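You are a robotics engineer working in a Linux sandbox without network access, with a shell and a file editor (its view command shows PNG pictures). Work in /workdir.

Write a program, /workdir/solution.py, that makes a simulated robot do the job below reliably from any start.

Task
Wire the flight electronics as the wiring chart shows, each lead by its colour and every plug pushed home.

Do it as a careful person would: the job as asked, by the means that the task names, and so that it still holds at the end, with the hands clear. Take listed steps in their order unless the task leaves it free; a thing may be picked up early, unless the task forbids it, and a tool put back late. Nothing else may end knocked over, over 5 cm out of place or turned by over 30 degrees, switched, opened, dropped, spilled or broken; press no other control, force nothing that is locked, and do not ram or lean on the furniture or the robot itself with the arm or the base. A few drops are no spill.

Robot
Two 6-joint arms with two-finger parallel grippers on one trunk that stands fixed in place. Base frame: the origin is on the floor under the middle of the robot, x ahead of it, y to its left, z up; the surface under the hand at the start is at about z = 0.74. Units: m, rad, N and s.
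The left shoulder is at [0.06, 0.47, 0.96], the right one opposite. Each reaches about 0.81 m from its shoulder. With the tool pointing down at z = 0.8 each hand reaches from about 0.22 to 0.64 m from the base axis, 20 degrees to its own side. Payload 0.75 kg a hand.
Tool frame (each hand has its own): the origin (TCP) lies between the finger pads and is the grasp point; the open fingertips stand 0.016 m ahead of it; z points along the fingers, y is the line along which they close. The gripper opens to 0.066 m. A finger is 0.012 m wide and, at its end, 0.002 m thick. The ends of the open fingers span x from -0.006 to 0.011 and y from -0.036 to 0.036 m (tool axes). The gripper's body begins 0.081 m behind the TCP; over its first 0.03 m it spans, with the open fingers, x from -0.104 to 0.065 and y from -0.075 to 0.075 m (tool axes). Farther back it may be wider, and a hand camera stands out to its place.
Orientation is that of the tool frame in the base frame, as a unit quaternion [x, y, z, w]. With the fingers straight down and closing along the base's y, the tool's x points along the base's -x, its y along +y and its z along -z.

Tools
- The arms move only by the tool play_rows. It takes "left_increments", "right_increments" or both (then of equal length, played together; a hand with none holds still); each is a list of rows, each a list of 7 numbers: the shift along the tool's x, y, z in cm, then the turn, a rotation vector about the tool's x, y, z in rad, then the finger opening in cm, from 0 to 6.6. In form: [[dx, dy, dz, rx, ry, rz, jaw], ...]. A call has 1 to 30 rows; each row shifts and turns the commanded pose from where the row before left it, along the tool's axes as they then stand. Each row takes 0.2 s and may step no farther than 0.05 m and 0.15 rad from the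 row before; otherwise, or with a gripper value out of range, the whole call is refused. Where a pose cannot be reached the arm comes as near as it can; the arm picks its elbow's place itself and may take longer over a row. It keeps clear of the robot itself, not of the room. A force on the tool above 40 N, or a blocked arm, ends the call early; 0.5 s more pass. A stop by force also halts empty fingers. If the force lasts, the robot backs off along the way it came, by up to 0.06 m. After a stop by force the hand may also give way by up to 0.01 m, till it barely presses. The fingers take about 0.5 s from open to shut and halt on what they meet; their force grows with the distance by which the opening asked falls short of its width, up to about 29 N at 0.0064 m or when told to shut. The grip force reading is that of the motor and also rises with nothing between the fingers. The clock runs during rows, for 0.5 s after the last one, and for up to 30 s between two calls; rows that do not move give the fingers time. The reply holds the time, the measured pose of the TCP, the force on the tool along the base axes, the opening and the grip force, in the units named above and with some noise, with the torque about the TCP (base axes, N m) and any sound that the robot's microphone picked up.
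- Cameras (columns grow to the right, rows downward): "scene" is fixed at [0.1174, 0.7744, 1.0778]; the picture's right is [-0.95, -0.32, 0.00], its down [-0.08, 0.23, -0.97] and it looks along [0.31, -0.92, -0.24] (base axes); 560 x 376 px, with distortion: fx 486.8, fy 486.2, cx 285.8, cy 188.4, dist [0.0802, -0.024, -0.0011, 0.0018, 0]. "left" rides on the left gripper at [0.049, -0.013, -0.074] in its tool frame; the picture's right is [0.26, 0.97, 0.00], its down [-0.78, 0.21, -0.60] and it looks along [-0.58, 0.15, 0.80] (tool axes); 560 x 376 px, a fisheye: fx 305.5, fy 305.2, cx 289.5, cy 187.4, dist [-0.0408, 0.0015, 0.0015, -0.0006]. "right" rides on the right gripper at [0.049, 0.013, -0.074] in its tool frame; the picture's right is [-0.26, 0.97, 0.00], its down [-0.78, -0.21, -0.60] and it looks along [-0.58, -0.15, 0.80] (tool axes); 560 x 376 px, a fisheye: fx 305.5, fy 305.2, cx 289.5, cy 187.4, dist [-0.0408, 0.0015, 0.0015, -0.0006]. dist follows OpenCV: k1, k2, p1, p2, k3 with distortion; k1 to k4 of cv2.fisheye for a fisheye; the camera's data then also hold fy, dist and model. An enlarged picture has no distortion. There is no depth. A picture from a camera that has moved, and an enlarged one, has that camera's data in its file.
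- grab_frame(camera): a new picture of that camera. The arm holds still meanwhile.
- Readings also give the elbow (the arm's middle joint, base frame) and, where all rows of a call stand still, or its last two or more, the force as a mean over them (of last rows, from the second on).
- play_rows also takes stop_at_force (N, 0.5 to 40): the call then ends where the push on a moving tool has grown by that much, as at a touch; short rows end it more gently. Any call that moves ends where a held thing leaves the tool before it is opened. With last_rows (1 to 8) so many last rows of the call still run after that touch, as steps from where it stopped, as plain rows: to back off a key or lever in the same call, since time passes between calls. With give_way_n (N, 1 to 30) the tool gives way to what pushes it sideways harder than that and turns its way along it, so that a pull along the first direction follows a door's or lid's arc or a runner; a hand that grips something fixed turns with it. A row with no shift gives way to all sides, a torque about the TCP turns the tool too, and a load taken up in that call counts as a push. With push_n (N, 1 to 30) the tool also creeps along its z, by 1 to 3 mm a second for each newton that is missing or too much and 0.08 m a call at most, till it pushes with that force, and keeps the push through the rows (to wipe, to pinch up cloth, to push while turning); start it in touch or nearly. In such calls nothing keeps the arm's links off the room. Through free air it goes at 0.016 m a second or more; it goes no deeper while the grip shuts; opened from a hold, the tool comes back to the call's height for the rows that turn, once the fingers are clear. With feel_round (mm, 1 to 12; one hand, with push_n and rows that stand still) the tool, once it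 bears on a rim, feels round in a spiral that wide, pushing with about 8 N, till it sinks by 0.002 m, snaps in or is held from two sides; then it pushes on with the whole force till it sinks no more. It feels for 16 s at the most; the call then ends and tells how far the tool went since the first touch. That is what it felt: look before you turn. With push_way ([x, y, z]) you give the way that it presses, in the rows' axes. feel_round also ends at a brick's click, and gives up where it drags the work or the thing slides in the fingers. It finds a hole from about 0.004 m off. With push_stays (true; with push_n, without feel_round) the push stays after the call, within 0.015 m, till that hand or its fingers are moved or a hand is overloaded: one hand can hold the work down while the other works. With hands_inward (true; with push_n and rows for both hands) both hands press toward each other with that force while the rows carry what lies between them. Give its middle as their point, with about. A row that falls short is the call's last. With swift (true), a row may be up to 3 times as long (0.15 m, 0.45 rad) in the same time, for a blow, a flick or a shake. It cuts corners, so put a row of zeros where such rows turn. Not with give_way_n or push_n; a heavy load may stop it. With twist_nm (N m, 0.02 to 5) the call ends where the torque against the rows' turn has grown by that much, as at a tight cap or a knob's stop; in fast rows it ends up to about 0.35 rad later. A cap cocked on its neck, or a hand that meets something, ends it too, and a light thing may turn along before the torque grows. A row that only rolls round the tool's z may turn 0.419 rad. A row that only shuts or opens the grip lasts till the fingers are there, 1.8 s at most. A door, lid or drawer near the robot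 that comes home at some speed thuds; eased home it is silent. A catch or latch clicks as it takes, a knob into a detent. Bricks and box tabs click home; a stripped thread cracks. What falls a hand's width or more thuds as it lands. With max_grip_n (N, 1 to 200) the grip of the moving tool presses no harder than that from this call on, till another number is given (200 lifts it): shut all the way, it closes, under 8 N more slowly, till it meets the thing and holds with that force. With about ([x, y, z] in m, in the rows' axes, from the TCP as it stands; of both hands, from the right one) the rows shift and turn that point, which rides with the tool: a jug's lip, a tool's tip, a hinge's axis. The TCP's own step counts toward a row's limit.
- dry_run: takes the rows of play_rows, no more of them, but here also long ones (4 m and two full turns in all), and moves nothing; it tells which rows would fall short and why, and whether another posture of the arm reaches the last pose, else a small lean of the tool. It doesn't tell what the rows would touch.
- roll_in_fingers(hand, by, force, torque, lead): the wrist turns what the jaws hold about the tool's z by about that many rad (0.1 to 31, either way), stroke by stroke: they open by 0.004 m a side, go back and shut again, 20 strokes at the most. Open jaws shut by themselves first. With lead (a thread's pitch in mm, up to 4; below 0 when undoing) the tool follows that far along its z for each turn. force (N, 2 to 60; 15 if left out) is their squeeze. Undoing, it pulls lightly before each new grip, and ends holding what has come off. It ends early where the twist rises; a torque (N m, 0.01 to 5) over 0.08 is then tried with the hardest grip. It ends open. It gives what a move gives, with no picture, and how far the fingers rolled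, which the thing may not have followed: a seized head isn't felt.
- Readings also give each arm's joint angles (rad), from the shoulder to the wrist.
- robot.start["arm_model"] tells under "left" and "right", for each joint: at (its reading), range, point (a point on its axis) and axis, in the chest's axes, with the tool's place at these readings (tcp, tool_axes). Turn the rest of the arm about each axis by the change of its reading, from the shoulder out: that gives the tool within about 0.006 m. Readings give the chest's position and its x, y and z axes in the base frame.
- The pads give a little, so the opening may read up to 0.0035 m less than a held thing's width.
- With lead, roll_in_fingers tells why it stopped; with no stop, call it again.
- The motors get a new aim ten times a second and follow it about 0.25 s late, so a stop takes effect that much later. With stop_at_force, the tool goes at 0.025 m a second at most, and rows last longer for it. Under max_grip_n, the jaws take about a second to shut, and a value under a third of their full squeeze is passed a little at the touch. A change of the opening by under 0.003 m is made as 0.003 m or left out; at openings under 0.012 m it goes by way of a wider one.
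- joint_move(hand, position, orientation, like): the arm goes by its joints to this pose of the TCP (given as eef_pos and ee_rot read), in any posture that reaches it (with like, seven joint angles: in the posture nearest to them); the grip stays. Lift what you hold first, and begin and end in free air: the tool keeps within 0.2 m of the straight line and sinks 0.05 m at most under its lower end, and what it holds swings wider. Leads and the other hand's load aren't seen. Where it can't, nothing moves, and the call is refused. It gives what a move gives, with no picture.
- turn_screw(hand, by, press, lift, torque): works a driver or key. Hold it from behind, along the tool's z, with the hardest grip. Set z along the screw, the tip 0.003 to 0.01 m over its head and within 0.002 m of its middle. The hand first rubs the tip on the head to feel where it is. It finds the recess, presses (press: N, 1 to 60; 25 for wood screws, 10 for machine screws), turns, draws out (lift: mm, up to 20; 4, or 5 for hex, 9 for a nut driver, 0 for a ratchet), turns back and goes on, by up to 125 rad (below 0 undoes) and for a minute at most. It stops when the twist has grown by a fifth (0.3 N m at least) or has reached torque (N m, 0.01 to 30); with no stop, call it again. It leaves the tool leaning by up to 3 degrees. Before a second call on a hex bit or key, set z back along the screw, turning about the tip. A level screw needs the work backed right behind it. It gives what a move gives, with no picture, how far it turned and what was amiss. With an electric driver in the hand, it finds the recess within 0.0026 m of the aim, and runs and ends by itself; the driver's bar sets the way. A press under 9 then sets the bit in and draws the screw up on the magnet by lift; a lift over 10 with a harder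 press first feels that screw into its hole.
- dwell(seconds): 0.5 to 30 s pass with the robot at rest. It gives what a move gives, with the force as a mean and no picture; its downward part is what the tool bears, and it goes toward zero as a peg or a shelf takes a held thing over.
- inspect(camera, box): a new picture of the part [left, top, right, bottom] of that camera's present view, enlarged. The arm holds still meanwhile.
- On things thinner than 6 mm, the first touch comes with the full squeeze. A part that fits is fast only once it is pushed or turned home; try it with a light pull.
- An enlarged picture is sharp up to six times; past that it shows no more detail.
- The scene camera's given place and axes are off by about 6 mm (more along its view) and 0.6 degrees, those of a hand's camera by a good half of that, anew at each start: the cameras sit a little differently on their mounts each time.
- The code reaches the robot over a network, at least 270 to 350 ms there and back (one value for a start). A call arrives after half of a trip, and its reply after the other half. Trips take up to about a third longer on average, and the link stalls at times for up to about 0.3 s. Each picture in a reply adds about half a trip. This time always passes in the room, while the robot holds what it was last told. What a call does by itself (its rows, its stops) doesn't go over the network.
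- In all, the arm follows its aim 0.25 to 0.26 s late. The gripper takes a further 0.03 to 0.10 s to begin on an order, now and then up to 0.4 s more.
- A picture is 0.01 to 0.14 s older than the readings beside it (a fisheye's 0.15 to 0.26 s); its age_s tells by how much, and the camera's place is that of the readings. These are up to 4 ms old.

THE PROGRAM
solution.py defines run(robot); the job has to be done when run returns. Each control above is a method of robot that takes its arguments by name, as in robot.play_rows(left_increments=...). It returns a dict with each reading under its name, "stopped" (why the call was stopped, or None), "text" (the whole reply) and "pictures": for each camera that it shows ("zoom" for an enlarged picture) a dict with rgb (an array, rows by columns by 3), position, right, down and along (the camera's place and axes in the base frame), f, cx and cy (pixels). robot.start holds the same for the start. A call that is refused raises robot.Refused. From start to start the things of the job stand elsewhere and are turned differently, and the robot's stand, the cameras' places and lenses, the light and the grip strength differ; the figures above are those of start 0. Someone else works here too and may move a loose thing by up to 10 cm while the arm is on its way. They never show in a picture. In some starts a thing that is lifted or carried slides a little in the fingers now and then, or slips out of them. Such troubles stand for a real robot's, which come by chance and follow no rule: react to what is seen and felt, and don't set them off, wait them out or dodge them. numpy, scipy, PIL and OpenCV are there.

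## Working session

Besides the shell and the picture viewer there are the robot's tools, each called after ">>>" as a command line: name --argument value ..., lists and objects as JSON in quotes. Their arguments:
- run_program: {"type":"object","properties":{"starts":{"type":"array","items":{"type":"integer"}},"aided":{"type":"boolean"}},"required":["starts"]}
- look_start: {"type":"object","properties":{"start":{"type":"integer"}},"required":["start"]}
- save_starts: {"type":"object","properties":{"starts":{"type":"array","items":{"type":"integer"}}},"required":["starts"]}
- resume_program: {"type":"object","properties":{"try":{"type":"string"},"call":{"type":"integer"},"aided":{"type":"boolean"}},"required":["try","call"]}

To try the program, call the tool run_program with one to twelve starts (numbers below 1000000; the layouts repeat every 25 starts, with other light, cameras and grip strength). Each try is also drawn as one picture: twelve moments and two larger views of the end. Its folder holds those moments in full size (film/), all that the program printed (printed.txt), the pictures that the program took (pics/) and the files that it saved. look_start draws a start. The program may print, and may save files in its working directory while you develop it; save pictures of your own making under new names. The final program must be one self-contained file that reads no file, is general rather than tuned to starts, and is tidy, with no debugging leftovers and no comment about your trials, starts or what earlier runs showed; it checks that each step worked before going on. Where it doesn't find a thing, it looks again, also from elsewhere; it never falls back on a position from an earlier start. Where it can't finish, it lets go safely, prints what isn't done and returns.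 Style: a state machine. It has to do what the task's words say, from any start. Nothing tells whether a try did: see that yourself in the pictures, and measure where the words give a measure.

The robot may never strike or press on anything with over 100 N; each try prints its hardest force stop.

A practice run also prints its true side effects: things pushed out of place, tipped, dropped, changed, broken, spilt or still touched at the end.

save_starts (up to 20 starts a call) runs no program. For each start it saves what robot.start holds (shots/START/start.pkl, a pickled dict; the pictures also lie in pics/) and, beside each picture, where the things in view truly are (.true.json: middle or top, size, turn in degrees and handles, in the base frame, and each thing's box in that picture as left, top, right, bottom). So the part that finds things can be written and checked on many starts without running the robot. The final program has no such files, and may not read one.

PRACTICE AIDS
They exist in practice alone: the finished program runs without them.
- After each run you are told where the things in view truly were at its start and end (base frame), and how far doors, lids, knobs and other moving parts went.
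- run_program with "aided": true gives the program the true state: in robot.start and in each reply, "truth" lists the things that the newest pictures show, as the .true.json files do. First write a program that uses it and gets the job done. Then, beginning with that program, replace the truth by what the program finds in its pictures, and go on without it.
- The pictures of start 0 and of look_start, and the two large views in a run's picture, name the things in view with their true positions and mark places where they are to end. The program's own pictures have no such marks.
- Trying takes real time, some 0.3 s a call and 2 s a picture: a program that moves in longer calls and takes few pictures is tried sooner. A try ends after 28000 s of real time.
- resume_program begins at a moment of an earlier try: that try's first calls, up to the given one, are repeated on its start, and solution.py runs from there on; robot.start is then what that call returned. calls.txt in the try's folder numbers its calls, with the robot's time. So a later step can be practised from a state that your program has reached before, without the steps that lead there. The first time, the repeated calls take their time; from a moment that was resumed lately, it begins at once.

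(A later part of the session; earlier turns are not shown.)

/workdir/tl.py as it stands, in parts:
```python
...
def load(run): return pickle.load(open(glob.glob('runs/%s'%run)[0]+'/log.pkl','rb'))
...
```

View /workdir/runs/035_start183/film.png

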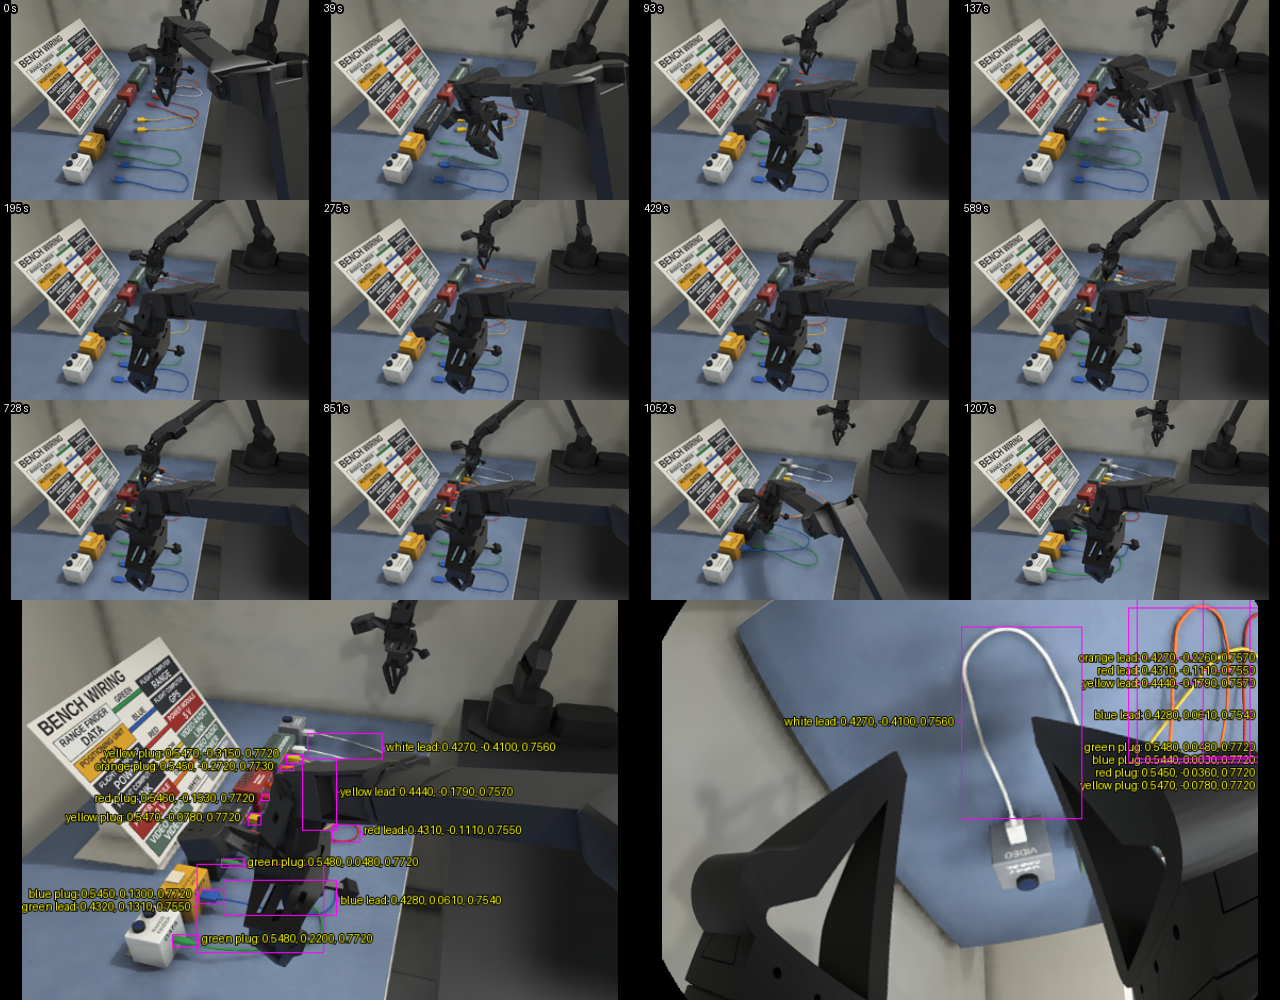

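```bash
cd /workdir; cat src/j_job.py
```

```text
# ---------------------------------------------------------------------------------------------
# The job: a state machine. Each state is a method that returns the next one.
# ---------------------------------------------------------------------------------------------

SURVEY = (("right", -0.2), ("right", -0.42), ("left", 0.0), ("left", 0.2))
PARKING = {"left": (0.34, 0.3, 0.93), "right": (0.34, -0.44, 0.93)}
SEARCH_GRID = [np.array([x, y, 0]) for x in (-0.07, -0.2) for y in np.arange(-0.5, 0.34, 0.09)]
LOOKING_OFFSET = np.array([-0.035, 0, 0.05])  # of the tool from its hold on a plug that is in
HOME_GAP = 1.0 * MM     # a plug that seems to stand out farther than this is pushed again
LATCHED_GAP = 1.6 * MM  # one that stands out less than this is at its socket's catch, or past it
MAT_TOUCH = 8.5         # N of upward force that tell that the fingers have come down on something
CLEAR_VIEW = 0.025      # fingers that are less open hide too much of the plug under them
POKES_PER_GRASP = 4
MOST_MISHAPS = 20
MOST_COMBINGS = 30      # moves that may be spent on undoing twists


def search_bench(picture):
    """The best fix of a picture over all the places where the row of units may stand."""
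    doubt = spread([0.03, 0.03, 0.006], 3 * DEG)
    return max((locate(picture, inverse(pose([x, y, 0.737])) @ picture.read, doubt, 0.035)
                for x in np.arange(0.47, 0.63, 0.03) for y in np.arange(-0.12, 0.1, 0.035)),
               key=lambda fix: fix.support * fix.is_sound)


def bench_from(sightings):
    """The bench's pose in the base frame, from pairs of a camera's read pose and its fix."""
    def residuals(bench):
        return np.concatenate([step_between(read, bench @ camera) / np.repeat([0.005, 2.5 * DEG], 3)
                               for read, camera in sightings])

    guess = pose(np.mean([read[:3, 3] - camera[:3, 3] for read, camera in sightings], axis=0))
    return fit_pose(residuals, guess, guess, spread(0.1, [0.001, 0.001, 0.2]), 4.0)[0]


def plug_in_socket(picture, shape, port):
    """The pose of such a plug in this port, or None if the picture shows none."""
    def fit(out, pitch=0, yaw=0):
        guess = at_socket(port) @ pose((shape.nose - out) / 2 * EX, turn([0, pitch, yaw]))
        doubt = spread([2 * MM, 0.5 * MM, 0.5 * MM + out / 8], 1.5 * DEG + 5 * out + np.hypot(pitch, yaw) / 4)
        return fit_plug(picture, shape, picture.camera, guess @ pose(-(shape.nose + out) / 2 * EX), doubt, 2 * MM)

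    plug, match = max(map(fit, (0, 4 * MM, 8 * MM)), key=lambda found: found[1])
    if match < 0.6:
        leans = itertools.product(np.array([-14, 0, 14]) * DEG, repeat=2)
        askew = max((fit(3 * MM, *lean) for lean in leans), key=lambda found: found[1])
        plug, match = askew if askew[1] > match + 0.15 else (plug, match)
    note("gap", port.name, np.array([-1000 * plug[0, 3], 10 * match]), step_between(at_socket(port), plug))
    return plug if match > 0.4 else None


class Job:
    def __init__(self, robot):
        self.robot = robot
        self.hands = {side: Hand(robot, side) for side in ("right", "left")}
        self.hand = self.hands["left"]
        self.leads = [Lead(colour) for colour in WIRING]
        self.lead_at = {port: lead for lead in self.leads for port in lead.ports}
        self.leeway = {}         # for each plug that was pushed home, how far out it may seem and still count so
        self.proud = {}          # ports whose plug is in but not home, with its pose
        self.unchecked = set()   # ports to look at before going on
        self.searched = []       # where the mat was looked at in the search for a plug
        self.shunned = set()     # the stations at which the chosen plug could not be taken
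        self.twists = {}         # by pair of leads, as last traced
        self.traced_row = None   # the leads of the loose plugs from left to right, as last traced
        self.combings_left = MOST_COMBINGS
        self.is_reviewed = self.is_lost = False
        self.mishaps = 0
        # The step in hand: a plug, the port it is for, and the spot where it is to lie if it does not go in now.
        self.lead = self.number = self.plug = self.port = self.wanted = self.spot = None
        self.view = self.lie = self.rooms = self.grasp = self.held = self.centred = None
        self.pokes = self.replans = 0

    def run(self):
        state = self.survey
        while state is not None:
            note("STATE", state.__name__)
            try:
                state = state()
            except (Halted, self.robot.Refused, LookupError, ValueError, cv2.error):
                note("MISHAP", traceback.format_exc()[-300:].replace("\n", " / "))
                self.mishaps += 1
                state = self.recover if self.mishaps < MOST_MISHAPS and self.hand.bench is not None else self.finish

    # ----- helpers

    def filled_ports(self):
        return [port for lead in self.leads for port in lead.filled]

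    def use(self, hand):
        """Makes this hand the working one and gets the other out of its way."""
        for other in self.hands.values():
            if other is not hand and not other.is_parked:
                self.park(other)
        self.hand = hand

    def park(self, hand):
        hand.go(shifted(hand.tool, max(0.0, 0.86 - hand.tool[2, 3]) * EZ),
                pose(PARKING[hand.side], tool_axes(0, 5 * DEG)), stride=0.04)
        hand.is_parked = True

    def travel(self, *places):
        """Takes the empty hand through these places, over everything that lies on the way there."""
        here = self.hand.place()
        ends = [shifted(end, max(0.0, TRAVEL_HEIGHT - end[2, 3]) * EZ) for end in (here, places[0])]
        is_near = np.linalg.norm((here - places[0])[:2, 3]) < 0.03
        self.hand.move(*([] if is_near else ends), *places, stride=0.035)

    def look_at_mat(self, point):
        """Looks down at a point of the mat and records the plugs in sight. Returns whether a hand got there."""
        self.searched.append(point)
        point = np.clip(point, [-0.27, MAT_ENDS[0] + 0.115, 0], [-0.03, MAT_ENDS[1], 0.005])
        aim = point if self.port is None else (2 * point + self.port.place) / 3
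        for hand in sorted(self.hands.values(), key=lambda hand: abs(apply(hand.bench, aim)[1] - hand.pivots[0, 1])
                           - 0.1 * (hand is self.hand)):
            place = viewing_place(hand, point, self.filled_ports())
            if place is not None:
                self.use(hand)
                hand.jaw = OPEN
                self.travel(place)
                self.view = hand.photograph()
                hand.orient(self.view)
                self.record_plugs(self.view)
                return True
        return False

    def record_plugs(self, picture):
        for port in self.filled_ports():
            hide_plug(picture, SHAPES[port.kind], inverse(picture.camera) @ at_socket(port), 0.002)
        for lead in self.leads:
            lead.record(picture)
        note("lying", {lead.colour: [(*np.round(1000 * middle_of(plug)[:2]).astype(int).tolist(), round(heading(plug[:3, 0]) / DEG)) for plug in lead.loose] for lead in self.leads if lead.loose})

    def examine(self, port):
        """Looks from just above whether the plug of this port is in, and whether it is home."""
        hand, lead = self.hand, self.lead_at[port]
        picture = hand.photograph(apply(inverse(hand.place()), port.place + [[0, 0, 0.03], [-0.055, 0, -0.005]]))
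        fingers = picture.hidden
        hide_plug(picture, lead.shape, inverse(hand.camera()) @ at_socket(port), 0)
        hand.orient(picture)
        picture.hidden = fingers
        plug = plug_in_socket(picture, lead.shape, port)
        self.unchecked.discard(port)
        self.proud.pop(port, None)
        lead.filled = [other for other in lead.filled if other is not port] + [port] * (plug is not None)
        del lead.loose[2 - len(lead.filled):]
        if plug is None:
            self.unchecked.add(port)
            lead.last_place = middle_of(at_socket(port))
        elif -plug[0, 3] > self.leeway.get(port, -np.inf):
            self.proud[port] = plug

    def grasp_in_socket(self, port, plug):
        others = [other for other in self.filled_ports() if other is not port]
        return choose_grasp(self.hands.values(), SHAPES[port.kind], plug, [at_socket(port)], ALL_CLEAR,
                            PLUGGING_PITCHES, others, is_on_mat=False)

    def grasp_to_plug_in(self, plug, rooms):
        return choose_grasp(self.hands.values(), self.lead.shape, plug, way_in(self.port), rooms,
                            PLUGGING_PITCHES, self.filled_ports())

    def spots(self, picture, toll):
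        """Yields a few good spots for the plug from which it can go to its port."""
        shoulder = min((apply(inverse(hand.bench), hand.pivots[0]) for hand in self.hands.values()),
                       key=lambda place: abs(place[1] - self.port.place[1]))
        tried = []
        for spot in free_spots(picture, self.leads, self.lead, self.number, self.port, self.wanted, shoulder, toll):
            if len(tried) < 16 and all(distance(spot, other) > 0.012 + 0.002 * len(tried) for other in tried):
                tried.append(spot)
                if self.wanted is not None or self.grasp_to_plug_in(spot, ALL_CLEAR) is not None:
                    note("spot", spot[:2, 3] * 1000)
                    yield spot

    def rooms_at(self, stations):
        return {station: self.rooms[station] for station in stations if station not in self.shunned}

    def is_hemmed_in(self):
        """Whether the fingers would pinch a cord, or the plug would take one along to its socket."""
        is_hooked = self.spot is None and is_covered(self.lie, self.rooms, self.grasp.station)
        return is_hooked or self.grasp.spare < LEAST_SPARE

    def is_passing(self, spot):
        """Whether the plug's way to this spot leads past a loose plug of another lead."""
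        start, end = middle_of(self.plug)[1], middle_of(spot)[1]
        return any(passes(start, end, plug.y) for plug in loose_row(self.leads) if plug.lead is not self.lead)

    def cramping_plug(self):
        """Another lead's plug whose cord seems to lie against the chosen one, and the side it is on; or None."""
        right, left, _ = self.rooms[self.grasp.station]
        side, (x, y) = 1 if left < right else -1, middle_of(self.plug)[:2]
        near = [plug for plug in loose_row(self.leads) if plug.lead is not self.lead
                and 0 < side * (plug.y - y) < 0.06 and plug.x > x + 0.02 and plug.lead.shifts < SHIFTS_PER_LEAD]
        return (min(near, key=lambda plug: abs(plug.y - y)), side) if near else None

    def way_to_lay(self):
        """A grasp and a better spot for the plug, or None. From under a cord it must not drag that cord along."""
        plug, lie, rooms, makeshift = self.plug, self.lie, self.rooms_at(MOVING_STATIONS), None
        is_under = is_covered(lie, self.rooms)
        for spot in self.spots(self.view, 1.5 if self.grasp is None else 6):
            if is_under and self.wanted is None and self.is_passing(spot):
                continue
            if np.abs(step_between(plug, spot) / [0.012, 0.012, 1, 1, 1, 0.25]).max() < 1:
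                if self.wanted is not None or self.grasp is not None:
                    break
                continue
            free = {station: room for station, room in rooms.items()
                    if not is_under or self.is_passing(spot) or is_way_free(self.view, lie, plug, spot, station)}
            for choice in [free] + [rooms] * (makeshift is None):
                grasp = choose_grasp(self.hands.values(), lie, plug, [lifted(spot), spot], choice,
                                     MOVING_PITCHES, self.filled_ports())
                if grasp is not None and choice is free and (grasp.spare > LEAST_SPARE or len(free) == len(rooms)):
                    return grasp, spot
            makeshift = makeshift or grasp and (grasp, spot)
        return makeshift

    def way_to_tip(self):
        """A grasp on the boot of a plug that lies on its edge, and the pose from which it will fall flat.

        The cord's twist may undo that, so it is tried to either side in turn, and then after laying the plug elsewhere.
        """
        rooms = {BOOT_STATION: self.rooms[BOOT_STATION]}
        for back in (0, 0.03, 0.06, 0.1) if self.lead.tippings % 3 < 2 else ():
            first, last = (-1) ** self.lead.tippings * TIPPING_ROLLS
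            place = apply(self.plug, -back * EX)
            spot = pose([*place[:2], self.plug[2, 3]], turn(heading(self.plug[:3, 0]) * EZ) @ turn((last - first) * EX))
            grasp = choose_grasp(self.hands.values(), self.lie, self.plug, [spot], rooms, MOVING_PITCHES,
                                 self.filled_ports(), first)
            if grasp is not None:
                return grasp, spot
        return None, None

    def tip(self):
        """The held plug's tip from the middle of the socket's mouth: (depth, left, up) and its turn."""
        return step_between(pose(self.port.place), self.hand.place() @ self.held @ pose(self.lead.shape.nose * EX))

    def holding(self, plug):
        """The tool's place at which the held plug has this pose."""
        return plug @ inverse(self.held)

    def holds_plug(self):
        """Whether the fingers are shut on the plug alone. To be laid aside, it may be held less neatly."""
        if self.hand.jaw > 0:
            return False
        excess = self.hand.width + PAD_GIVE - self.grasp.width
        return abs(excess) < 1.1 * MM if self.spot is None else self.hand.width > MM and abs(excess) < 6 * MM

    def sight(self, is_first=False):
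        """Measures the held plug and the socket in one picture. Returns whether each was found."""
        hand, shape = self.hand, self.lead.shape
        label = apply(inverse(hand.place()), self.port.place + [0, 0, 0.026])
        picture = hand.photograph([label, apply(self.held, np.array([shape.back, 0, -0.003]))])
        pad = apply(self.held, -self.grasp.station * EX)

        def fit(pivot, slide, slack, reach):
            guess = pose(pad + slide * EZ, turn(pivot * EY)) @ pose(-pad) @ self.held
            doubt = slack ** 2 * spread([2.5 * MM, 0.7 * MM, 2.5 * MM], [1.5 * DEG, 6 * DEG, 1.5 * DEG])
            return fit_plug(picture, shape, hand.true_mount, guess, doubt, reach, 1)

        held, match = fit(0, 0, 1, 3 * MM) if is_first else fit(0, 0, 0.25, 0.9 * MM)
        if match < 0.68:
            guesses = itertools.product(np.array([0, -12, 12, -25, 25]) * DEG, np.array([0, -4, 4]) * MM)
            best = max((fit(pivot, slide, 1, 2.5 * MM) for pivot, slide in guesses), key=lambda found: found[1])
            if best[1] > match + 0.05:
                held, match = best
        if match > 0.5:
            self.held = held
        hide_plug(picture, shape, inverse(hand.true_mount) @ self.held, 0.8 * MM)
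        fix = hand.orient(picture)
< truncated lines 269-452 >
        self.plug, self.shunned = plug, self.shunned | {self.grasp.station} if is_unmoved else set()
        return self.plan

    def plan(self):
        """Chooses a grasp that serves for plugging in, or else one for laying the plug better."""
        self.plug = pose([*self.plug[:2, 3], self.lie.height / 2], squared(self.plug)[:3, :3])
        self.grasp = self.spot = None
        note("rooms", np.ravel(list(self.rooms.values())) * 1000)
        if self.lie.is_on_edge:
            self.grasp, self.spot = self.way_to_tip()
        elif self.wanted is None:
            self.grasp = self.grasp_to_plug_in(self.plug, self.rooms_at(PLUGGING_STATIONS))
        if self.grasp is None or self.is_hemmed_in() and self.lead.shifts < 2 * SHIFTS_PER_LEAD:
            self.grasp, self.spot = self.way_to_lay() or (self.grasp, self.spot)
        if self.grasp is None:
            return self.choose
        if self.grasp.spare < LEAST_SPARE and self.cramping_plug() is not None:
            return self.make_way
        note("grasp", self.grasp.hand.side, "pitch %d station %d opening %.1f aside %.1f spare %.1f" % (round(self.grasp.pitch / DEG), round(self.grasp.station / MM), self.grasp.opening / MM, self.grasp.aside / MM, self.grasp.spare / MM), "relay" if self.spot is not None else "", "roll %d" % round(self.grasp.roll / DEG), "covered" * is_covered(self.lie, self.rooms))
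        return self.hover

    def make_way(self):
        """Turns to the plug whose cord would be pinched with the chosen one, to lay it farther off."""
        plug, side = self.cramping_plug()
        self.lead, self.number, self.port, self.grasp = plug.lead, plug.number, plug.port, None
        self.wanted = spot_of(plug._replace(x=FRONT_ROW, y=plug.y + side * 0.025))
        self.lead.shifts += 1
        note("=====", self.lead.colour, self.port.name, "(way)")
        return self.find

    # ----- states that take a plug and move it

    def picture_of_plug(self, margin):
        corners = [[x, y, 0] for x in (margin, self.lead.shape.back - margin) for y in (-margin, margin)]
        picture = self.hand.photograph(apply(inverse(self.hand.place()) @ self.plug, np.array(corners)))
        picture.camera = self.hand.camera()
        return picture

    def hover(self):
        """Looks at the plug from high above its grasp, since the arm's readings err anew in each posture."""
        grasp, hand = self.grasp, self.grasp.hand
        self.use(hand)
        hand.jaw = 0.05
        self.travel(*(raised(grasp.place(self.plug), height) for height in (0.075, 0.055)))
        picture = self.picture_of_plug(0.028)
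        hand.orient(picture)
        yaws = heading(self.plug[:3, 0]) + np.arange(-15, 16, 5) * DEG
        found = spot_plugs(picture, self.lie, middle_of(self.plug), 0.028, yaws, 0.3)
        fingers = picture.hidden
        hide_other_leads(picture, self.lead.colour, 3)
        doubt = spread([4 * MM, 4 * MM, 4 * MM], [2 * DEG, 2 * DEG, 6 * DEG])
        fits = [fit_either_way(picture, self.lie, plug, doubt, 3.5 * MM) for _, plug in found]
        plug, match, lie = max(fits, key=lambda fit: fit[1] - 10 * distance(fit[0], self.plug), default=(None, 0, None))
        note("hover", plug, "edge" * bool(lie and lie.is_on_edge), "%.2f" % match)
        if match < 0.45:
            return self.choose
        picture.hidden = fingers
        rooms, was_hemmed_in = free_room(picture, lie, plug), self.is_hemmed_in()
        self.plug, self.lie, self.replans = plug, lie, self.replans + 1
        if lie is grasp.shape:
            rooms = {station: np.minimum(room, self.rooms[station]) for station, room in rooms.items()}
        self.rooms = rooms
        note("rooms", np.ravel(list(self.rooms.values())) * 1000)
        self.grasp = Grasp(hand, lie, grasp.pitch, grasp.roll, grasp.station, rooms[grasp.station])
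        is_worse = self.is_hemmed_in() and (not was_hemmed_in or self.grasp.spare < grasp.spare - 2 * MM)
        return self.plan if (is_worse or lie is not grasp.shape) and self.replans < 4 else self.take

    def retake(self):
        """Chooses a grasp on a plug that stands in its socket but is not home."""
        self.port = next(port for port in self.proud if self.lead_at[port].tries < TRIES_PER_LEAD)
        self.lead, self.plug, self.is_reviewed = self.lead_at[self.port], self.proud[self.port], False
        self.lead.tries += 1
        self.grasp = self.grasp_in_socket(self.port, self.plug)
        note("=====", self.lead.colour, self.port.name, "(retake)")
        if self.grasp is None:
            return self.choose
        self.use(self.grasp.hand)
        return self.take

    def take(self):
        """Looks once more from close above the plug, goes down and shuts the fingers on it."""
        grasp, hand, colour = self.grasp, self.hand, self.lead.colour
        is_in = self.port in self.proud
        hand.jaw = grasp.opening if is_in else max(grasp.opening, CLEAR_VIEW)
        for _ in range(3):
            self.travel(*(raised(grasp.place(self.plug), height) for height in (0.04, 0.03, 0.022)))
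            if is_in:
                self.examine(self.port)
                plug, is_sure = self.proud.get(self.port), True
            else:
                picture = self.picture_of_plug(0.012)
                hide_other_leads(picture, colour, 4)
                plug, match = fit_lying(picture, grasp.shape, self.plug, spread(2.5 * MM, 2.5 * DEG), 3 * MM)
                note("close", plug, "%.2f" % match)
                plug, is_sure = plug if match > 0.45 else None, abs(plug[2, 3] - self.plug[2, 3]) < 3.5 * MM
            if plug is None:
                return self.rise
            self.plug = plug
            miss = step_between(raised(grasp.place(plug), 0.022), hand.place())
            if is_sure and np.linalg.norm(miss[:2]) < 0.007 and abs(miss[5]) < 4 * DEG:
                break
        if hand.jaw > grasp.opening:
            hand.grip(grasp.opening)
        place = grasp.place(self.plug)
        above = raised(place, 0.014)
        hand.shift(((above - hand.place())[:3, 3], 2), ((place - above)[:3, 3], 3))
        miss = step_between(place, hand.place())
        note("descended", miss)
        if miss[2] > 1.3 * MM and hand.force[2] < MAT_TOUCH:
            hand.shift((-miss[:3], 1))
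        if hand.force[2] > MAT_TOUCH:
            hand.relax()
            if step_between(place, hand.place())[2] > 5 * MM:
                return self.rise
        hand.grip(0.0)
        miss = step_between(place, hand.place())
        note("gripped", miss, "width %.1f" % (1000 * hand.width))
        if not self.holds_plug():
            return self.let_go
        self.held = shifted(grasp.held(self.plug), -(place[:3, :3].T @ miss[:3]) * [1, 0, 1])
        self.plug = hand.place() @ self.held
        return self.lean if is_in else self.carry if self.spot is None else self.lay

    def lay(self):
        """Lays the held plug at its spot. One that is tipped over or may be under a cord is kept low on the way."""
        lead, spot = self.lead, shifted(self.spot, (self.plug[2, 3] - self.lie.height / 2 + MM) * EZ)
        is_under = self.grasp.spare < 0 or is_covered(self.lie, self.rooms)
        is_low = self.grasp.roll or is_under and not self.is_passing(spot)
        height = (0.012 if is_low else CARRY_HEIGHT - self.spot[2, 3]) * EZ
        way = [shifted(self.plug, 0.008 * EZ), shifted(self.plug, height), shifted(spot, height),
               shifted(spot, 0.008 * EZ), spot]
        lead.shifts, lead.tippings = lead.shifts + (self.wanted is None), lead.tippings + self.lie.is_on_edge
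        self.hand.move(*map(self.holding, way), stride=0.015)
        lead.loose[self.number], lead.last_place = squared(self.spot), middle_of(self.spot)
        return self.let_go

    def carry(self):
        """Brings the plug before its socket and measures how it lies in the fingers."""
        way = [shifted(self.plug, 0.012 * EZ), lifted(self.plug)] + way_in(self.port)[:2]
        self.hand.move(*map(self.holding, way), stride=0.018)
        note("carried", "width %.1f" % (1000 * self.hand.width))
        if not self.holds_plug():
            return self.let_go
        self.pokes = 0
        return self.align if self.sight(is_first=True)[0] else self.put_back

    def put_back(self):
        """Draws the held plug away from the units and lays it on the mat, to be taken anew."""
        lead, here = self.lead, self.hand.place() @ self.held
        back = shifted(here, min(0.0, -0.04 - here[0, 3]) * EX)
        lead.loose[self.number] = pose([-0.1, here[1, 3], lead.shape.height / 2])
        self.spot = next(self.spots(None, 3), lead.loose[self.number])
        spot = shifted(self.spot, 0.003 * EZ)
        way = [back, pose([*back[:2, 3], CARRY_HEIGHT], back[:3, :3]), lifted(spot), shifted(spot, 0.01 * EZ), spot]
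        self.hand.move(*map(self.holding, way), stride=0.015)
        lead.loose[self.number], lead.last_place = self.spot, middle_of(self.spot)
        return self.let_go

    def let_go(self):
        """Opens the fingers a little."""
        self.held = None
        self.hand.grip(max(self.hand.width, self.grasp.width) + 0.01)
        return self.rise

    def rise(self):
        """Draws the empty hand back along its fingers, clear of the leads."""
        place = self.hand.place()
        if place[2, 3] < 0.07:
            self.hand.move(raised(place, 0.07 - place[2, 3]), stride=0.015)
        return self.choose

    def recover(self):
        """After a move that ended early: sets down what is still held, and looks anew."""
        if self.hand.jaw > 0:
            return self.rise
        if self.port in self.proud or self.held is not None and self.spot is None and self.tip()[0] > 2 * MM:
            return self.release
        if self.held is not None and self.holds_plug() and self.spot is None:
            return self.put_back
        self.lead.last_place = self.hand.place()[:3, 3]
        return self.let_go

    # ----- states that plug in

    def align(self):
        """Comes straight at the socket from behind and stops a little short, in line with it."""
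        hand = self.hand
        for _ in range(3):
            way = [self.holding(at_socket(self.port, depth)) for depth in (-0.028, -0.013, -0.011, None)]
            if hand.ease(way) < -0.3 or strikes(shifted(way[-1], -0.008 * EX), hand.width, []):
                return self.put_back
            hand.move(*way[:-1], stride=0.007)
            if not self.holds_plug():
                return self.recover
            is_plug_seen, is_socket_seen = self.sight()
            tip, is_seen = self.tip(), is_plug_seen and is_socket_seen
            is_square = np.linalg.norm(tip[3 + self.lead.shape.is_round:]) < 2.5 * DEG
            if is_seen and is_square and np.linalg.norm(tip[1:3]) < 3 * MM:
                return self.probe
        self.is_lost = not is_socket_seen
        return self.probe if is_seen else self.put_back

    def probe(self):
        """Sets the tip on the socket's lead-in and looks whether a light push has centred it there."""
        hand, tip = self.hand, self.tip()
        hand.shift((np.r_[-tip[0] - 0.004, -tip[1:3]], 3))
        tip = self.tip()
        note("near", tip)
        self.centred = [shifted(frame, -hand.bench[:3, 1:3] @ tip[1:3]) for frame in (hand.tool, hand.aim)]
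        hand.shift((np.r_[0.001, -0.7 * tip[1:3]], 1), ((-0.0007 - tip[0]) * EX, 5))
        note("poke", self.tip(), hand.force)
        self.pokes += 1
        self.heard("snap", "click")
        self.press(5)
        if not self.holds_plug():
            return self.recover
        self.sight()
        tip = self.tip()
        return self.push if tip[0] > -1.5 * MM and abs(tip[1]) < 1.4 * MM and abs(tip[2]) < 1.2 * MM else self.withdraw

    def withdraw(self):
        """Takes the push off a plug that has not gone in."""
        self.hand.relax()
        note("missed")
        return self.align if self.pokes < POKES_PER_GRASP else self.put_back

    def lean(self):
        """Takes up the joints' play against a plug that was taken anew in its socket."""
        hand = self.hand
        self.heard("snap", "click")
        self.sight(is_first=True)
        ahead = shifted(hand.tool, 0.0012 * hand.bench[:3, 0])
        hand.follow([ahead])
        self.centred = [ahead, hand.aim]
        note("leant", self.tip())
        return self.push

    def push(self):
        """Pushes harder step by step till the plug snaps home, or till the arm or the grip can give no more.

        A plug counts as home if it snapped in or stayed where it was under a second push, and also looks so.
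        """
        hand, port, is_retaken = self.hand, self.port, self.port in self.proud
        is_nearly_home = is_retaken and -self.proud[port][0, 3] < LATCHED_GAP
        is_firm = apply(inverse(self.held), FINGERTIP)[2] < 0
        note("firm", "%.1f" % (-1000 * apply(inverse(self.held), FINGERTIP)[2]))
        has_snapped = False
        try:
            for force in range(7, 16 if not is_firm else 22 if is_nearly_home else 32 if is_retaken else 28, 2):
                has_snapped |= self.heard("snap", "click")
                if has_snapped and force > 15 or np.linalg.norm(hand.force) > 36.5:
                    break
                if force > 17 and self.tip()[0] < 2.3 * MM and not is_retaken:
                    return self.withdraw
                self.press(force)
        except Halted:
            pass
        hand.relax()
        has_snapped |= self.heard("snap", "click")
        was_home = self.leeway.pop(port, None) is not None
        if has_snapped or is_nearly_home:
            self.leeway[port] = LATCHED_GAP if was_home and not has_snapped else HOME_GAP
        return self.release if has_snapped or is_retaken or self.tip()[0] > 2.3 * MM else self.withdraw

    def release(self):
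        """Lets go of a plug that is in, rises, and looks whether it is home."""
        hand, lead = self.hand, self.lead
        if self.port not in self.proud:
            del lead.loose[self.number]
        self.held = None
        self.unchecked.add(self.port)
        hand.grip(lead.shape.width + 0.011)
        place = hand.place()
        hand.move(raised(place, 0.03), shifted(place, LOOKING_OFFSET), stride=0.015)
        hand.grip(0.045)
        self.examine(self.port)
        return self.choose

    def finish(self):
        """Takes both hands clear and tells what is not done."""
        for hand in self.hands.values():
            try:
                if hand.jaw == 0:
                    hand.grip(hand.width + 0.01)
                self.park(hand)
            except (Halted, self.robot.Refused):
                print(f"The {hand.side} hand could not be parked.")
        for port, lead in self.lead_at.items():
            if port not in lead.filled or port in self.proud:
                print(f"Not done: the {lead.colour} lead is not home in {port.name}.")
        return None


def run(robot):
    Job(robot).run()
```

```bash
cd /workdir; cat dev.py; cat build.sh; cat mont.py; ls runs/035_start183/pics | grep png | tail -75 | tr '\n' ' '; sed -n '500,672p' runs/035_start183/calls.txt | awk '{printf "%s:%s:%s ", $1,$2,substr($4,1,4)}'
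```

```text
# ======== development wrapper ========
import pickle, time, io, glob, traceback
np.set_printoptions(suppress=True,precision=1,linewidth=250)
LOG=[]; TRACE=io.StringIO(); REPLAY=None; REC=None; LIMIT=1300
def fmt(x):
    if isinstance(x,np.ndarray):
        if x.shape==(4,4): x=np.r_[x[:3,3]*1000,turn_of(x[:3,:3])/DEG]
        elif x.shape==(6,) and np.abs(x[:3]).max()<0.3 and np.abs(x).max()<1: x=x*[1e3,1e3,1e3,57.3,57.3,57.3]
        return '['+' '.join('%.1f'%v for v in x.ravel())+']'
    return str(x)
def note(*a): print(REC.n if REC else 0,*map(fmt,a),file=TRACE)
class Rec:
    def __init__(s,r):
        s.r=r; s.n=0; s.Refused=r.Refused; s.start=r.start; s.old=[]
        if REPLAY:
            s.start,L=pickle.load(open(glob.glob('/workdir/runs/%s/log.pkl'%REPLAY[0])[0],'rb')); s.old=L[:REPLAY[1]]
        s.last=s.start
    def __getattr__(s,name):
        def f(**k):
            if s.n>=LIMIT: raise RuntimeError('call limit')
            if s.n<len(s.old):
                n0,k0,o,_=s.old[s.n]; assert n0==name,(s.n,n0,name)
                for key in k:
                    if key.endswith('increments') and (np.shape(k[key])!=np.shape(k0.get(key)) or not np.allclose(k[key],k0[key],atol=2e-3)): note('REPLAY DIFFERS')
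                k=k0
            else: o=getattr(s.r,name)(**k)
            s.n+=1
            if 'clock' in o:
                s.last=o
                extra=[l for l in o['text'].split('\n') if 'out of reach' in l or not l.startswith(('left','right','chest','clock','stops so'))]
                if extra or o['stopped']: note('  TEXT t=%.0f'%o['clock'],o['stopped'] or '',' / '.join(extra)[:260])
            LOG.append((name,k,o,s.last))
            return o
        return f
    def save(s): pickle.dump((s.start,LOG),open('log.pkl','wb')); open('trace.txt','w').write(TRACE.getvalue())
final_run=run
def run(robot):
    global REC
    REC=Rec(robot)
    try: final_run(REC)
    except Exception: print(traceback.format_exc()[-120:]); note(traceback.format_exc())
    finally: REC.save()
PRESET=None; ONLY=None; TINTS=None
def preset():
    init=Job.__init__
    def patched(s,robot):
        init(s,robot); s.is_reviewed=True
        for name in PRESET: port=PORTS[name]; s.lead_at[port].filled.append(port)
        for side in TINTS or (): s.hands[side].tint=np.array(TINTS[side])
        for lead in s.leads:
            if ONLY and lead.colour not in ONLY: lead.tries=99
    Job.__init__=patched
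def describe(row,plan):
    out=[]
    for moves,cleared in plan:
        was={(p.lead,p.number):p for p in row}
        out.append(' '.join('%s%d@%d'%(p.lead.colour[0],p.lead.ports.index(p.port),round(p.y*1000)) for p in cleared if p!=was[p.lead,p.number])+' '+''.join('%s%d'%(p.lead.colour[0].upper(),p.lead.ports.index(p.port)) for p in moves))
        row=cleared
    return ','.join(out)
#!/bin/bash
# build.sh -> lib.py + solution.py with dev wrapper;  build.sh final -> clean solution.py
cd /workdir
cat src/a_*.py src/[c-y]_*.py > tmp/body.py
cat src/[a-y]_*.py > lib.py; echo -e "\ndef note(*a): pass" >> lib.py; sed -n "/^def describe/,\$p" dev.py >> lib.py
if [ "$1" == final ]; then cat src/[a-y]_*.py | grep -v '^ *note(' > solution.py
else cat src/[a-y]_*.py dev.py > solution.py; fi
python3 -m py_compile solution.py && rm -rf __pycache__
import pickle, numpy as np, cv2, sys
def load(s): return pickle.load(open(f'shots/{s}/start.pkl','rb'))
for g in range(3):
    rows=[]
    for s in range(g*4,g*4+4):
        st=load(s)
        rows.append(np.hstack([st['pictures'][c]['rgb'] for c in ('scene','left','right')]))
    cv2.imwrite(f'tmp/m{g}.png',np.vstack(rows)[:,:,::-1])
464_zoom.png 466_zoom.png 470_zoom.png 483_zoom.png 485_right.png 487_zoom.png 489_zoom.png 493_zoom.png 495_zoom.png 499_zoom.png 514_zoom.png 517_left.png 519_zoom.png 521_zoom.png 529_left.png 531_zoom.png 534_zoom.png 540_zoom.png 542_zoom.png 546_zoom.png 559_zoom.png 561_left.png 563_left.png 566_zoom.png 568_zoom.png 572_zoom.png 574_zoom.png 578_zoom.png 591_zoom.png 593_left.png 595_zoom.png 597_zoom.png 603_zoom.png 605_zoom.png 609_zoom.png 612_zoom.png 616_zoom.png 627_zoom.png 629_zoom.png 632_zoom.png 636_zoom.png 647_zoom.png 649_left.png 651_zoom.png 653_zoom.png 657_zoom.png 659_zoom.png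 663_zoom.png 674_zoom.png 676_zoom.png 678_zoom.png 680_zoom.png 682_zoom.png 684_zoom.png 687_zoom.png 689_zoom.png 691_zoom.png 693_zoom.png 695_zoom.png 697_zoom.png 699_zoom.png 701_zoom.png 703_zoom.png 705_zoom.png 708_zoom.png 710_zoom.png 712_zoom.png 714_zoom.png 716_zoom.png 718_zoom.png 721_zoom.png 723_zoom.png 725_zoom.png 727_zoom.png 729_zoom.png 500:930.0:play 501:931.2:play 502:932.7:play 503:935.1:play 504:936.5:play 505:936.8:insp 506:940.1:play 507:940.5:grab 508:943.6:play 509:944.0:grab 510:948.0:play 511:948.4:insp 512:950.8:play 513:951.2:insp 514:953.9:play 515:955.4:play 516:959.2:play 517:959.6:insp 518:962.6:play 519:963.0:insp 520:965.2:play 521:967.9:play 522:969.1:play 523:969.6:insp 524:970.8:play 525:971.9:play 526:972.9:play 527:974.0:play 528:975.2:play 529:976.3:play 530:977.4:play 531:978.5:play 532:979.7:play 533:981.2:play 534:983.8:play 535:985.4:play 536:985.8:insp 537:988.4:play 538:988.8:grab 539:991.8:play 540:992.2:insp 541:994.6:play 542:995.0:insp 543:996.5:play 544:999.0:play 545:1000.4:play 546:1003.9:play 547:1004.3:insp 548:1007.4:play 549:1007.7:insp 550:1010.0:play 551:1012.6:play 552:1014.2:play 553:1014.5:insp 554:1015.7:play 555:1019.0:play 556:1019.3:insp 557:1021.5:play 558:1024.2:play 559:1025.6:play 560:1026.0:insp 561:1027.4:play 562:1028.5:play 563:1029.5:play 564:1030.8:play 565:1032.1:play 566:1033.2:play 567:1034.3:play 568:1036.2:play 569:1037.4:play 570:1043.5:play 571:1043.8:insp 572:1048.1:play 573:1048.5:insp 574:1051.6:play 575:1052.0:insp 576:1054.2:play 577:1056.9:play 578:1058.4:play 579:1058.7:insp 580:1060.2:play 581:1061.2:play 582:1062.5:play 583:1063.5:play 584:1064.7:play 585:1065.7:play 586:1067.1:play 587:1068.5:play 588:1071.1:play 589:1072.6:play 590:1073.0:insp 591:1075.7:play 592:1076.0:grab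 593:1079.4:play 594:1079.7:insp 595:1082.1:play 596:1082.5:insp 597:1085.3:play 598:1086.7:play 599:1090.9:play 600:1091.3:insp 601:1094.6:play 602:1095.0:insp 603:1097.2:play 604:1099.9:play 605:1101.2:play 606:1101.5:insp 607:1102.7:play 608:1103.8:play 609:1104.8:play 610:1105.9:play 611:1107.1:play 612:1108.2:play 613:1109.7:play 614:1112.3:play 615:1113.7:play 616:1114.1:insp 617:1116.0:play 618:1116.4:insp 619:1119.1:play 620:1119.4:insp 621:1122.2:play 622:1122.5:insp 623:1125.1:play 624:1125.5:insp 625:1127.4:play 626:1127.7:insp 627:1131.8:play 628:1136.3:play 629:1136.6:insp 630:1139.1:play 631:1139.5:insp 632:1142.2:play 633:1142.5:insp 634:1145.0:play 635:1145.3:insp 636:1148.0:play 637:1148.3:insp 638:1150.8:play 639:1151.2:insp 640:1153.7:play 641:1154.0:insp 642:1156.7:play 643:1157.0:insp 644:1160.0:play 645:1160.3:insp 646:1163.0:play 647:1163.4:insp 648:1166.0:play 649:1166.3:insp 650:1168.9:play 651:1169.3:insp 652:1172.0:play 653:1172.5:insp 654:1175.0:play 655:1175.3:insp 656:1178.0:play 657:1178.4:insp 658:1181.0:play 659:1181.3:insp 660:1185.8:play 661:1189.6:play 662:1190.0:insp 663:1191.9:play 664:1192.3:insp 665:1194.9:play 666:1195.3:insp 667:1198.0:play 668:1198.3:insp 669:1201.1:play 670:1201.4:insp 671:1203.5:play 672:1206.4:play 
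```

```bash
cd /workdir; sed -n 269,452p src/j_job.py
```

```text
        note("held", self.held, "%.2f" % match, "tip", self.tip())
        return match > 0.5, fix.is_sound

    def press(self, force):
        """Pushes the held plug straight ahead from where it has got to.

        The plug can swivel between the pads, so the arm has to be steered to keep them at the socket's height.
        """
        hand = self.hand
        tool, aim = self.centred
        ahead = hand.bench[:3, 0] @ (hand.tool - tool)[:3, 3]
        rise = apply(hand.place() @ self.held, -self.grasp.station * EX)[2] - SOCKET_HEIGHT
        rise = np.clip(rise, -2 * MM, 2 * MM) * (force > 5)
        self.centred[1] = aim = shifted(aim, -0.25 * rise * EZ)
        hand.press(shifted(aim, ahead * hand.bench[:3, 0] - 2.2 * rise * EZ), force, self.held[:3, 3])
        note("push", force, self.tip(), hand.force, "rise %.1f" % (1000 * rise))

    def heard(self, *sounds):
        """Whether one of these sounds came since this was last asked."""
        is_heard = any(sound in sounds for hand in self.hands.values() for sound in hand.sounds)
        for hand in self.hands.values():
            hand.sounds = [sound for sound in hand.sounds if sound not in sounds]
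        return is_heard

    # ----- states that look and decide

    def survey(self):
        """Finds the row of units by its labels, how far each hand's readings are off, and the plugs."""
        shots, self.is_lost = [], False
        for back, pitch in ((0.0, 5 * DEG), (0.05, 15 * DEG)):
            for side, y in SURVEY:
                hand = self.hands[side]
                hand.jaw, hand.is_parked = OPEN, False
                hand.go(pose([0.345 - back, y, 0.92], tool_axes(0, pitch)), stride=0.04)
                wide = hand.photograph()
                hand.calibrate(wide)
                close = hand.photograph([[-0.012, -0.038, 0.016], [-0.012, 0.038, 0.016], [-0.07, 0, 0.016]])
                shots.append((hand, wide, close, search_bench(close)))
                note("survey", side, "%.2f %d" % (shots[-1][3].support, shots[-1][3].is_sound), hand.true_mount)
            good = [(hand, close, fix) for hand, _, close, fix in shots if fix.is_sound and fix.support > 1.6]
            if len({hand for hand, _, _ in good}) == 2:
                break
        if not good:
            print("The row of units was not found.")
            return self.finish
        bench = bench_from([(close.read, fix.camera) for _, close, fix in good])
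        note("bench", bench)
        for hand in self.hands.values():
            readings = hand.tool, hand.joints
            hand.set_bench(bench)
            for close, fix in [shot[1:] for shot in good if shot[0] is hand]:
                hand.read_from(close)
                hand.adopt(fix)
            for wide, close in [shot[1:3] for shot in shots if shot[0] is hand]:
                hand.read_from(close)
                hand.orient(close)
                wide.camera = close.camera
                self.record_plugs(wide)
            hand.tool, hand.joints = readings
        return self.choose

    def choose(self):
        """Decides what to do next."""
        self.port = self.wanted = self.spot = None
        if self.is_lost:
            self.park(self.hand)
            return self.survey
        if self.heard("pop"):
            self.unchecked.update(self.filled_ports())
        if self.unchecked:
            return self.review
        if any(self.lead_at[port].tries < TRIES_PER_LEAD for port in self.proud):
            return self.retake
        if any(lead.has_lost_plug() for lead in self.leads):
            return self.search
        row, self.searched = loose_row(self.leads), []
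        if row and self.combings_left:
            return self.comb
        if row:
            plug, self.wanted = next_step(row, self.filled_ports())
            self.lead, self.number, self.port, self.is_reviewed = plug.lead, plug.number, plug.port, False
            self.lead.tries, self.lead.shifts = self.lead.tries + 1, self.lead.shifts + (self.wanted is not None)
            note("=====", self.lead.colour, self.port.name, "(aside)" * (self.wanted is not None))
            return self.find
        if self.is_reviewed:
            return self.finish
        self.is_reviewed = True
        self.unchecked.update(PORTS.values())
        return self.review

    def comb(self):
        """Chooses a move that helps to part leads which lie threaded through each other, till none is left."""
        row = loose_row(self.leads)
        if [plug.lead for plug in row] != self.traced_row:
            return self.trace
        step = next_pass(row, self.twists)
        if step is None:
            self.combings_left = 0
            return self.choose
        plug, self.wanted = step
        self.lead, self.number, self.port = plug.lead, plug.number, plug.port
        self.combings_left -= 1
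        note("=====", self.lead.colour, self.port.name, "(comb)")
        return self.find

    def trace(self):
        """Looks straight down on the cords, at first all and then the twisted ones, and counts their twists."""
        leads = [lead for lead in self.leads if len(lead.loose) == 2]
        if self.traced_row is not None:
            leads = [lead for lead in leads if any(twist and lead in pair for pair, twist in self.twists.items())]
        ends = [apply(plug, -back * EX)[1] for lead in leads for plug in lead.loose for back in (0, 0.1, 0.2)]
        views = [(side, y) for side in CORD_VIEWS for y in CORD_VIEWS[side] if any(abs(y - end) < 0.1 for end in ends)]
        pictures = []
        for side, y in views[::1 if self.hand.side == "right" else -1]:
            hand, axes = self.hands[side], tool_axes(0, -25 * DEG)
            place = pose([-0.27, y, 0.23] - axes @ hand.true_mount[:3, 3], axes)
            if hand.ease([place]) > 0.3:
                self.use(hand)
                hand.jaw = OPEN
                self.travel(place)
                pictures.append(hand.photograph(apply(inverse(place), np.array([[-0.4, y, 0], [0, y, 0]])), 186))
                pictures[-1].camera = hand.camera()
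        maps = map_cords(pictures)
        courses = {lead: trace_cord(maps, lead.colour, lead.loose) for lead in leads}
        pairs = itertools.combinations([lead for lead in leads if courses[lead] is not None], 2)
        self.twists = {frozenset(pair): twist_between(maps, *((lead.colour, courses[lead]) for lead in pair))
                       for pair in pairs}
        self.traced_row = [plug.lead for plug in loose_row(self.leads)]
        note("twists", {"".join(sorted(lead.colour[0] for lead in pair)): twist for pair, twist in self.twists.items() if twist})
        return self.choose

    def review(self):
        """Goes to the nearest socket that wants checking and examines it."""
        port = min(self.unchecked, key=lambda port: abs(port.place[1] - self.hand.place()[1, 3]))
        self.unchecked.discard(port)
        grasp = self.grasp_in_socket(port, at_socket(port))
        if grasp is not None:
            self.use(grasp.hand)
            self.hand.jaw = 0.045
            place = shifted(grasp.place(at_socket(port)), LOOKING_OFFSET)
            for nearer in (0, 0.015):
                self.travel(shifted(place, -nearer * EZ))
                self.examine(port)
                if port in self.filled_ports() and port not in self.proud:
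                    break
        self.unchecked.discard(port)
        return self.choose

    def search(self):
        """Looks for a plug that is not accounted for, first round where it was last seen."""
        lead = next(lead for lead in self.leads if lead.has_lost_plug())
        offset = 0.045 * (lead.tries // 4 % 2) * EY
        points = [point for point in [lead.last_place * [1, 1, 0]] + [point + offset for point in SEARCH_GRID]
                  if all(np.linalg.norm(point - other) > 0.04 for other in self.searched)]
        if points:
            self.look_at_mat(min(points, key=lambda point: np.linalg.norm(point - lead.last_place)))
        else:
            lead.tries, self.searched = lead.tries + 4, []
            self.unchecked.update(lead.ports)
        return self.choose

    def find(self):
        """Looks at the chosen plug from above."""
        lead = self.lead
        plug = lead.loose[self.number]
        lead.last_place, self.replans = middle_of(plug), 0
        is_seen = self.look_at_mat(middle_of(plug))
        self.number = number = lead.nearest(plug)
        if number is None:
            return self.choose
        match = 0
        if is_seen:
            fingers = self.view.hidden
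            hide_other_leads(self.view, lead.colour, 2)
            doubt = spread([4 * MM, 4 * MM, MM], [DEG, DEG, 8 * DEG]) + np.diag(np.diag(self.view.doubt))
            plug, match, self.lie = fit_either_way(self.view, lead.shape, lead.loose[number], doubt, 4 * MM)
            self.view.hidden = fingers
            self.rooms = free_room(self.view, self.lie, plug)
        note("found", plug, "edge" * bool(is_seen and self.lie.is_on_edge), "%.2f" % match)
        if match < 0.35:
            del lead.loose[number]
            return self.choose
        lead.loose[number] = pose([*plug[:2, 3], lead.shape.height / 2], turn(heading(plug[:3, 0]) * EZ))
        is_unmoved = self.grasp is not None and distance(plug, self.plug) < 0.008
```

```bash
cd /workdir; cat > mz.py <<'E'
import sys,glob,cv2,numpy as np,os
d,a,b=sys.argv[1],int(sys.argv[2]),int(sys.argv[3]); cols=int(sys.argv[4]) if len(sys.argv)>4 else 6
fs=[f for f in sorted(glob.glob(d+'/pics/*.png'),key=lambda f:int(os.path.basename(f).split('_')[0])) if a<=int(os.path.basename(f).split('_')[0])<=b]
W=1500//cols; H=W*3//4; t=[]
for f in fs:
    im=cv2.imread(f); s=min(W/im.shape[1],H/im.shape[0]); im=cv2.resize(im,None,fx=s,fy=s,interpolation=cv2.INTER_AREA)
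    c=np.zeros((H,W,3),np.uint8); c[:im.shape[0],:im.shape[1]]=im[:H,:W]; cv2.putText(c,os.path.basename(f)[:4],(2,16),0,0.6,(0,255,255),2); t.append(c)
while len(t)%cols: t.append(np.zeros((H,W,3),np.uint8))
cv2.imwrite('tmp/mz.png',np.vstack([np.hstack(t[i:i+cols]) for i in range(0,len(t),cols)]))
E
python3 mz.py runs/035_start183 559 730 8
```

```text
(no output)
```

View /workdir/tmp/mz.png

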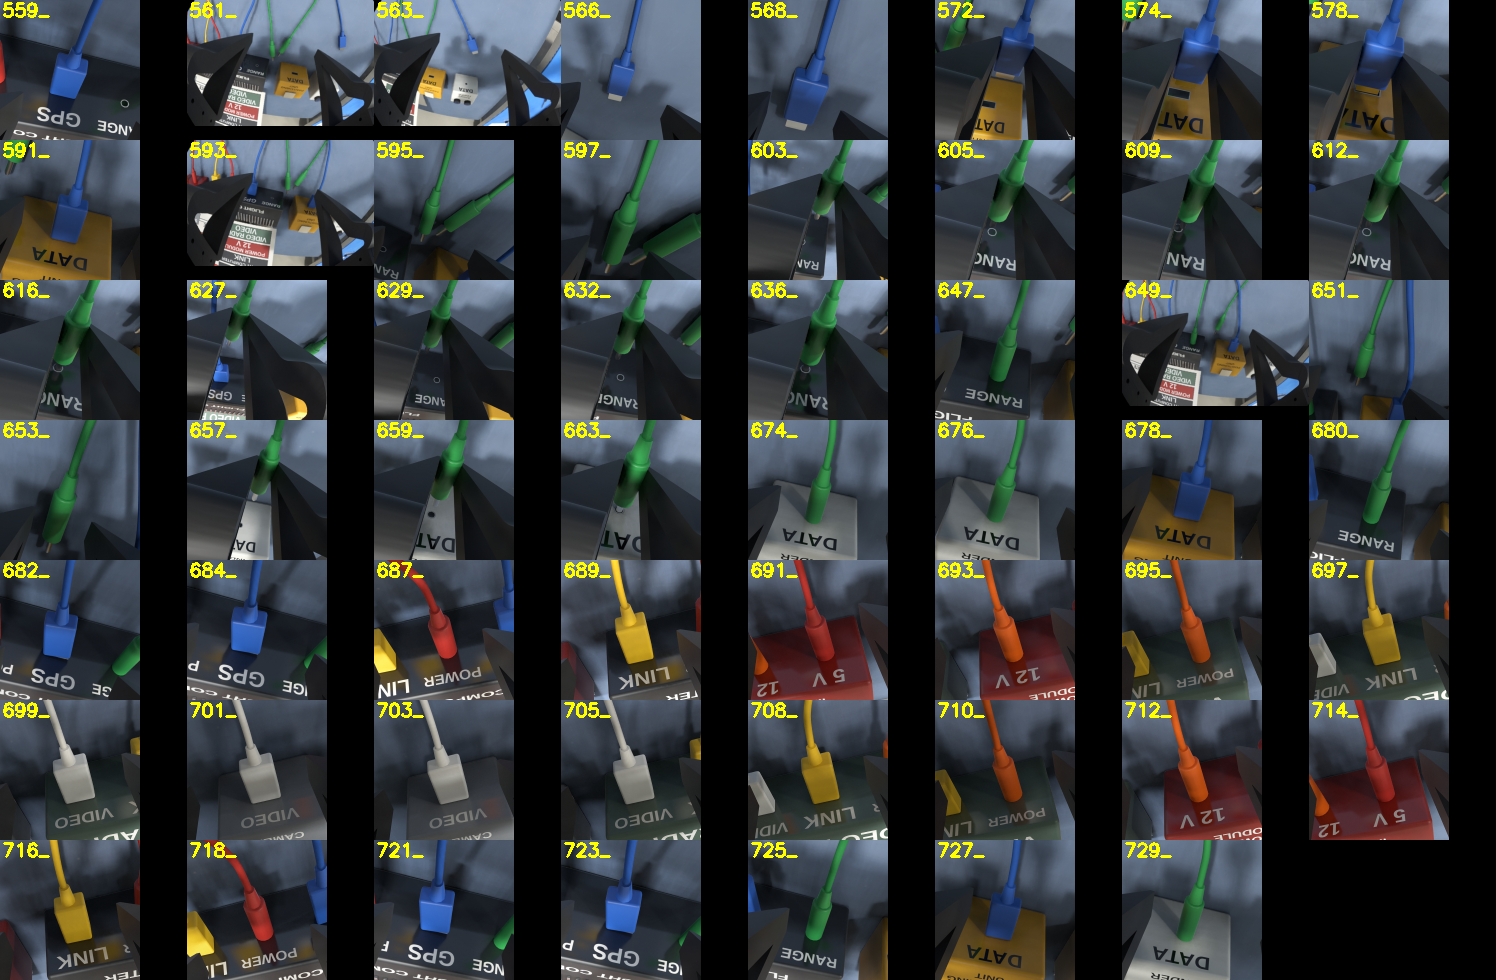

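```bash
cd /workdir; python3 mz.py runs/035_start183 603 647 4; for i in 605 609 612 616 627 629; do python3 -c "
import json;d=json.load(open('runs/035_start183/pics/${i}_zoom.json'));print($i,d.get('position'),d.get('along'))"; done; ./build.sh
```

```text
605 [0.446, 0.0387, 0.8409] [0.7991, 0.1341, -0.5861]
609 [0.4568, 0.0437, 0.8377] [0.7984, 0.1275, -0.5884]
612 [0.4462, 0.0404, 0.8427] [0.7914, 0.124, -0.5985]
616 [0.4593, 0.0424, 0.8402] [0.7936, 0.1189, -0.5967]
627 [0.3941, 0.0046, 0.84] [0.768, 0.0603, -0.6376]
629 [0.429, 0.0278, 0.8405] [0.7531, 0.0966, -0.6508]
```

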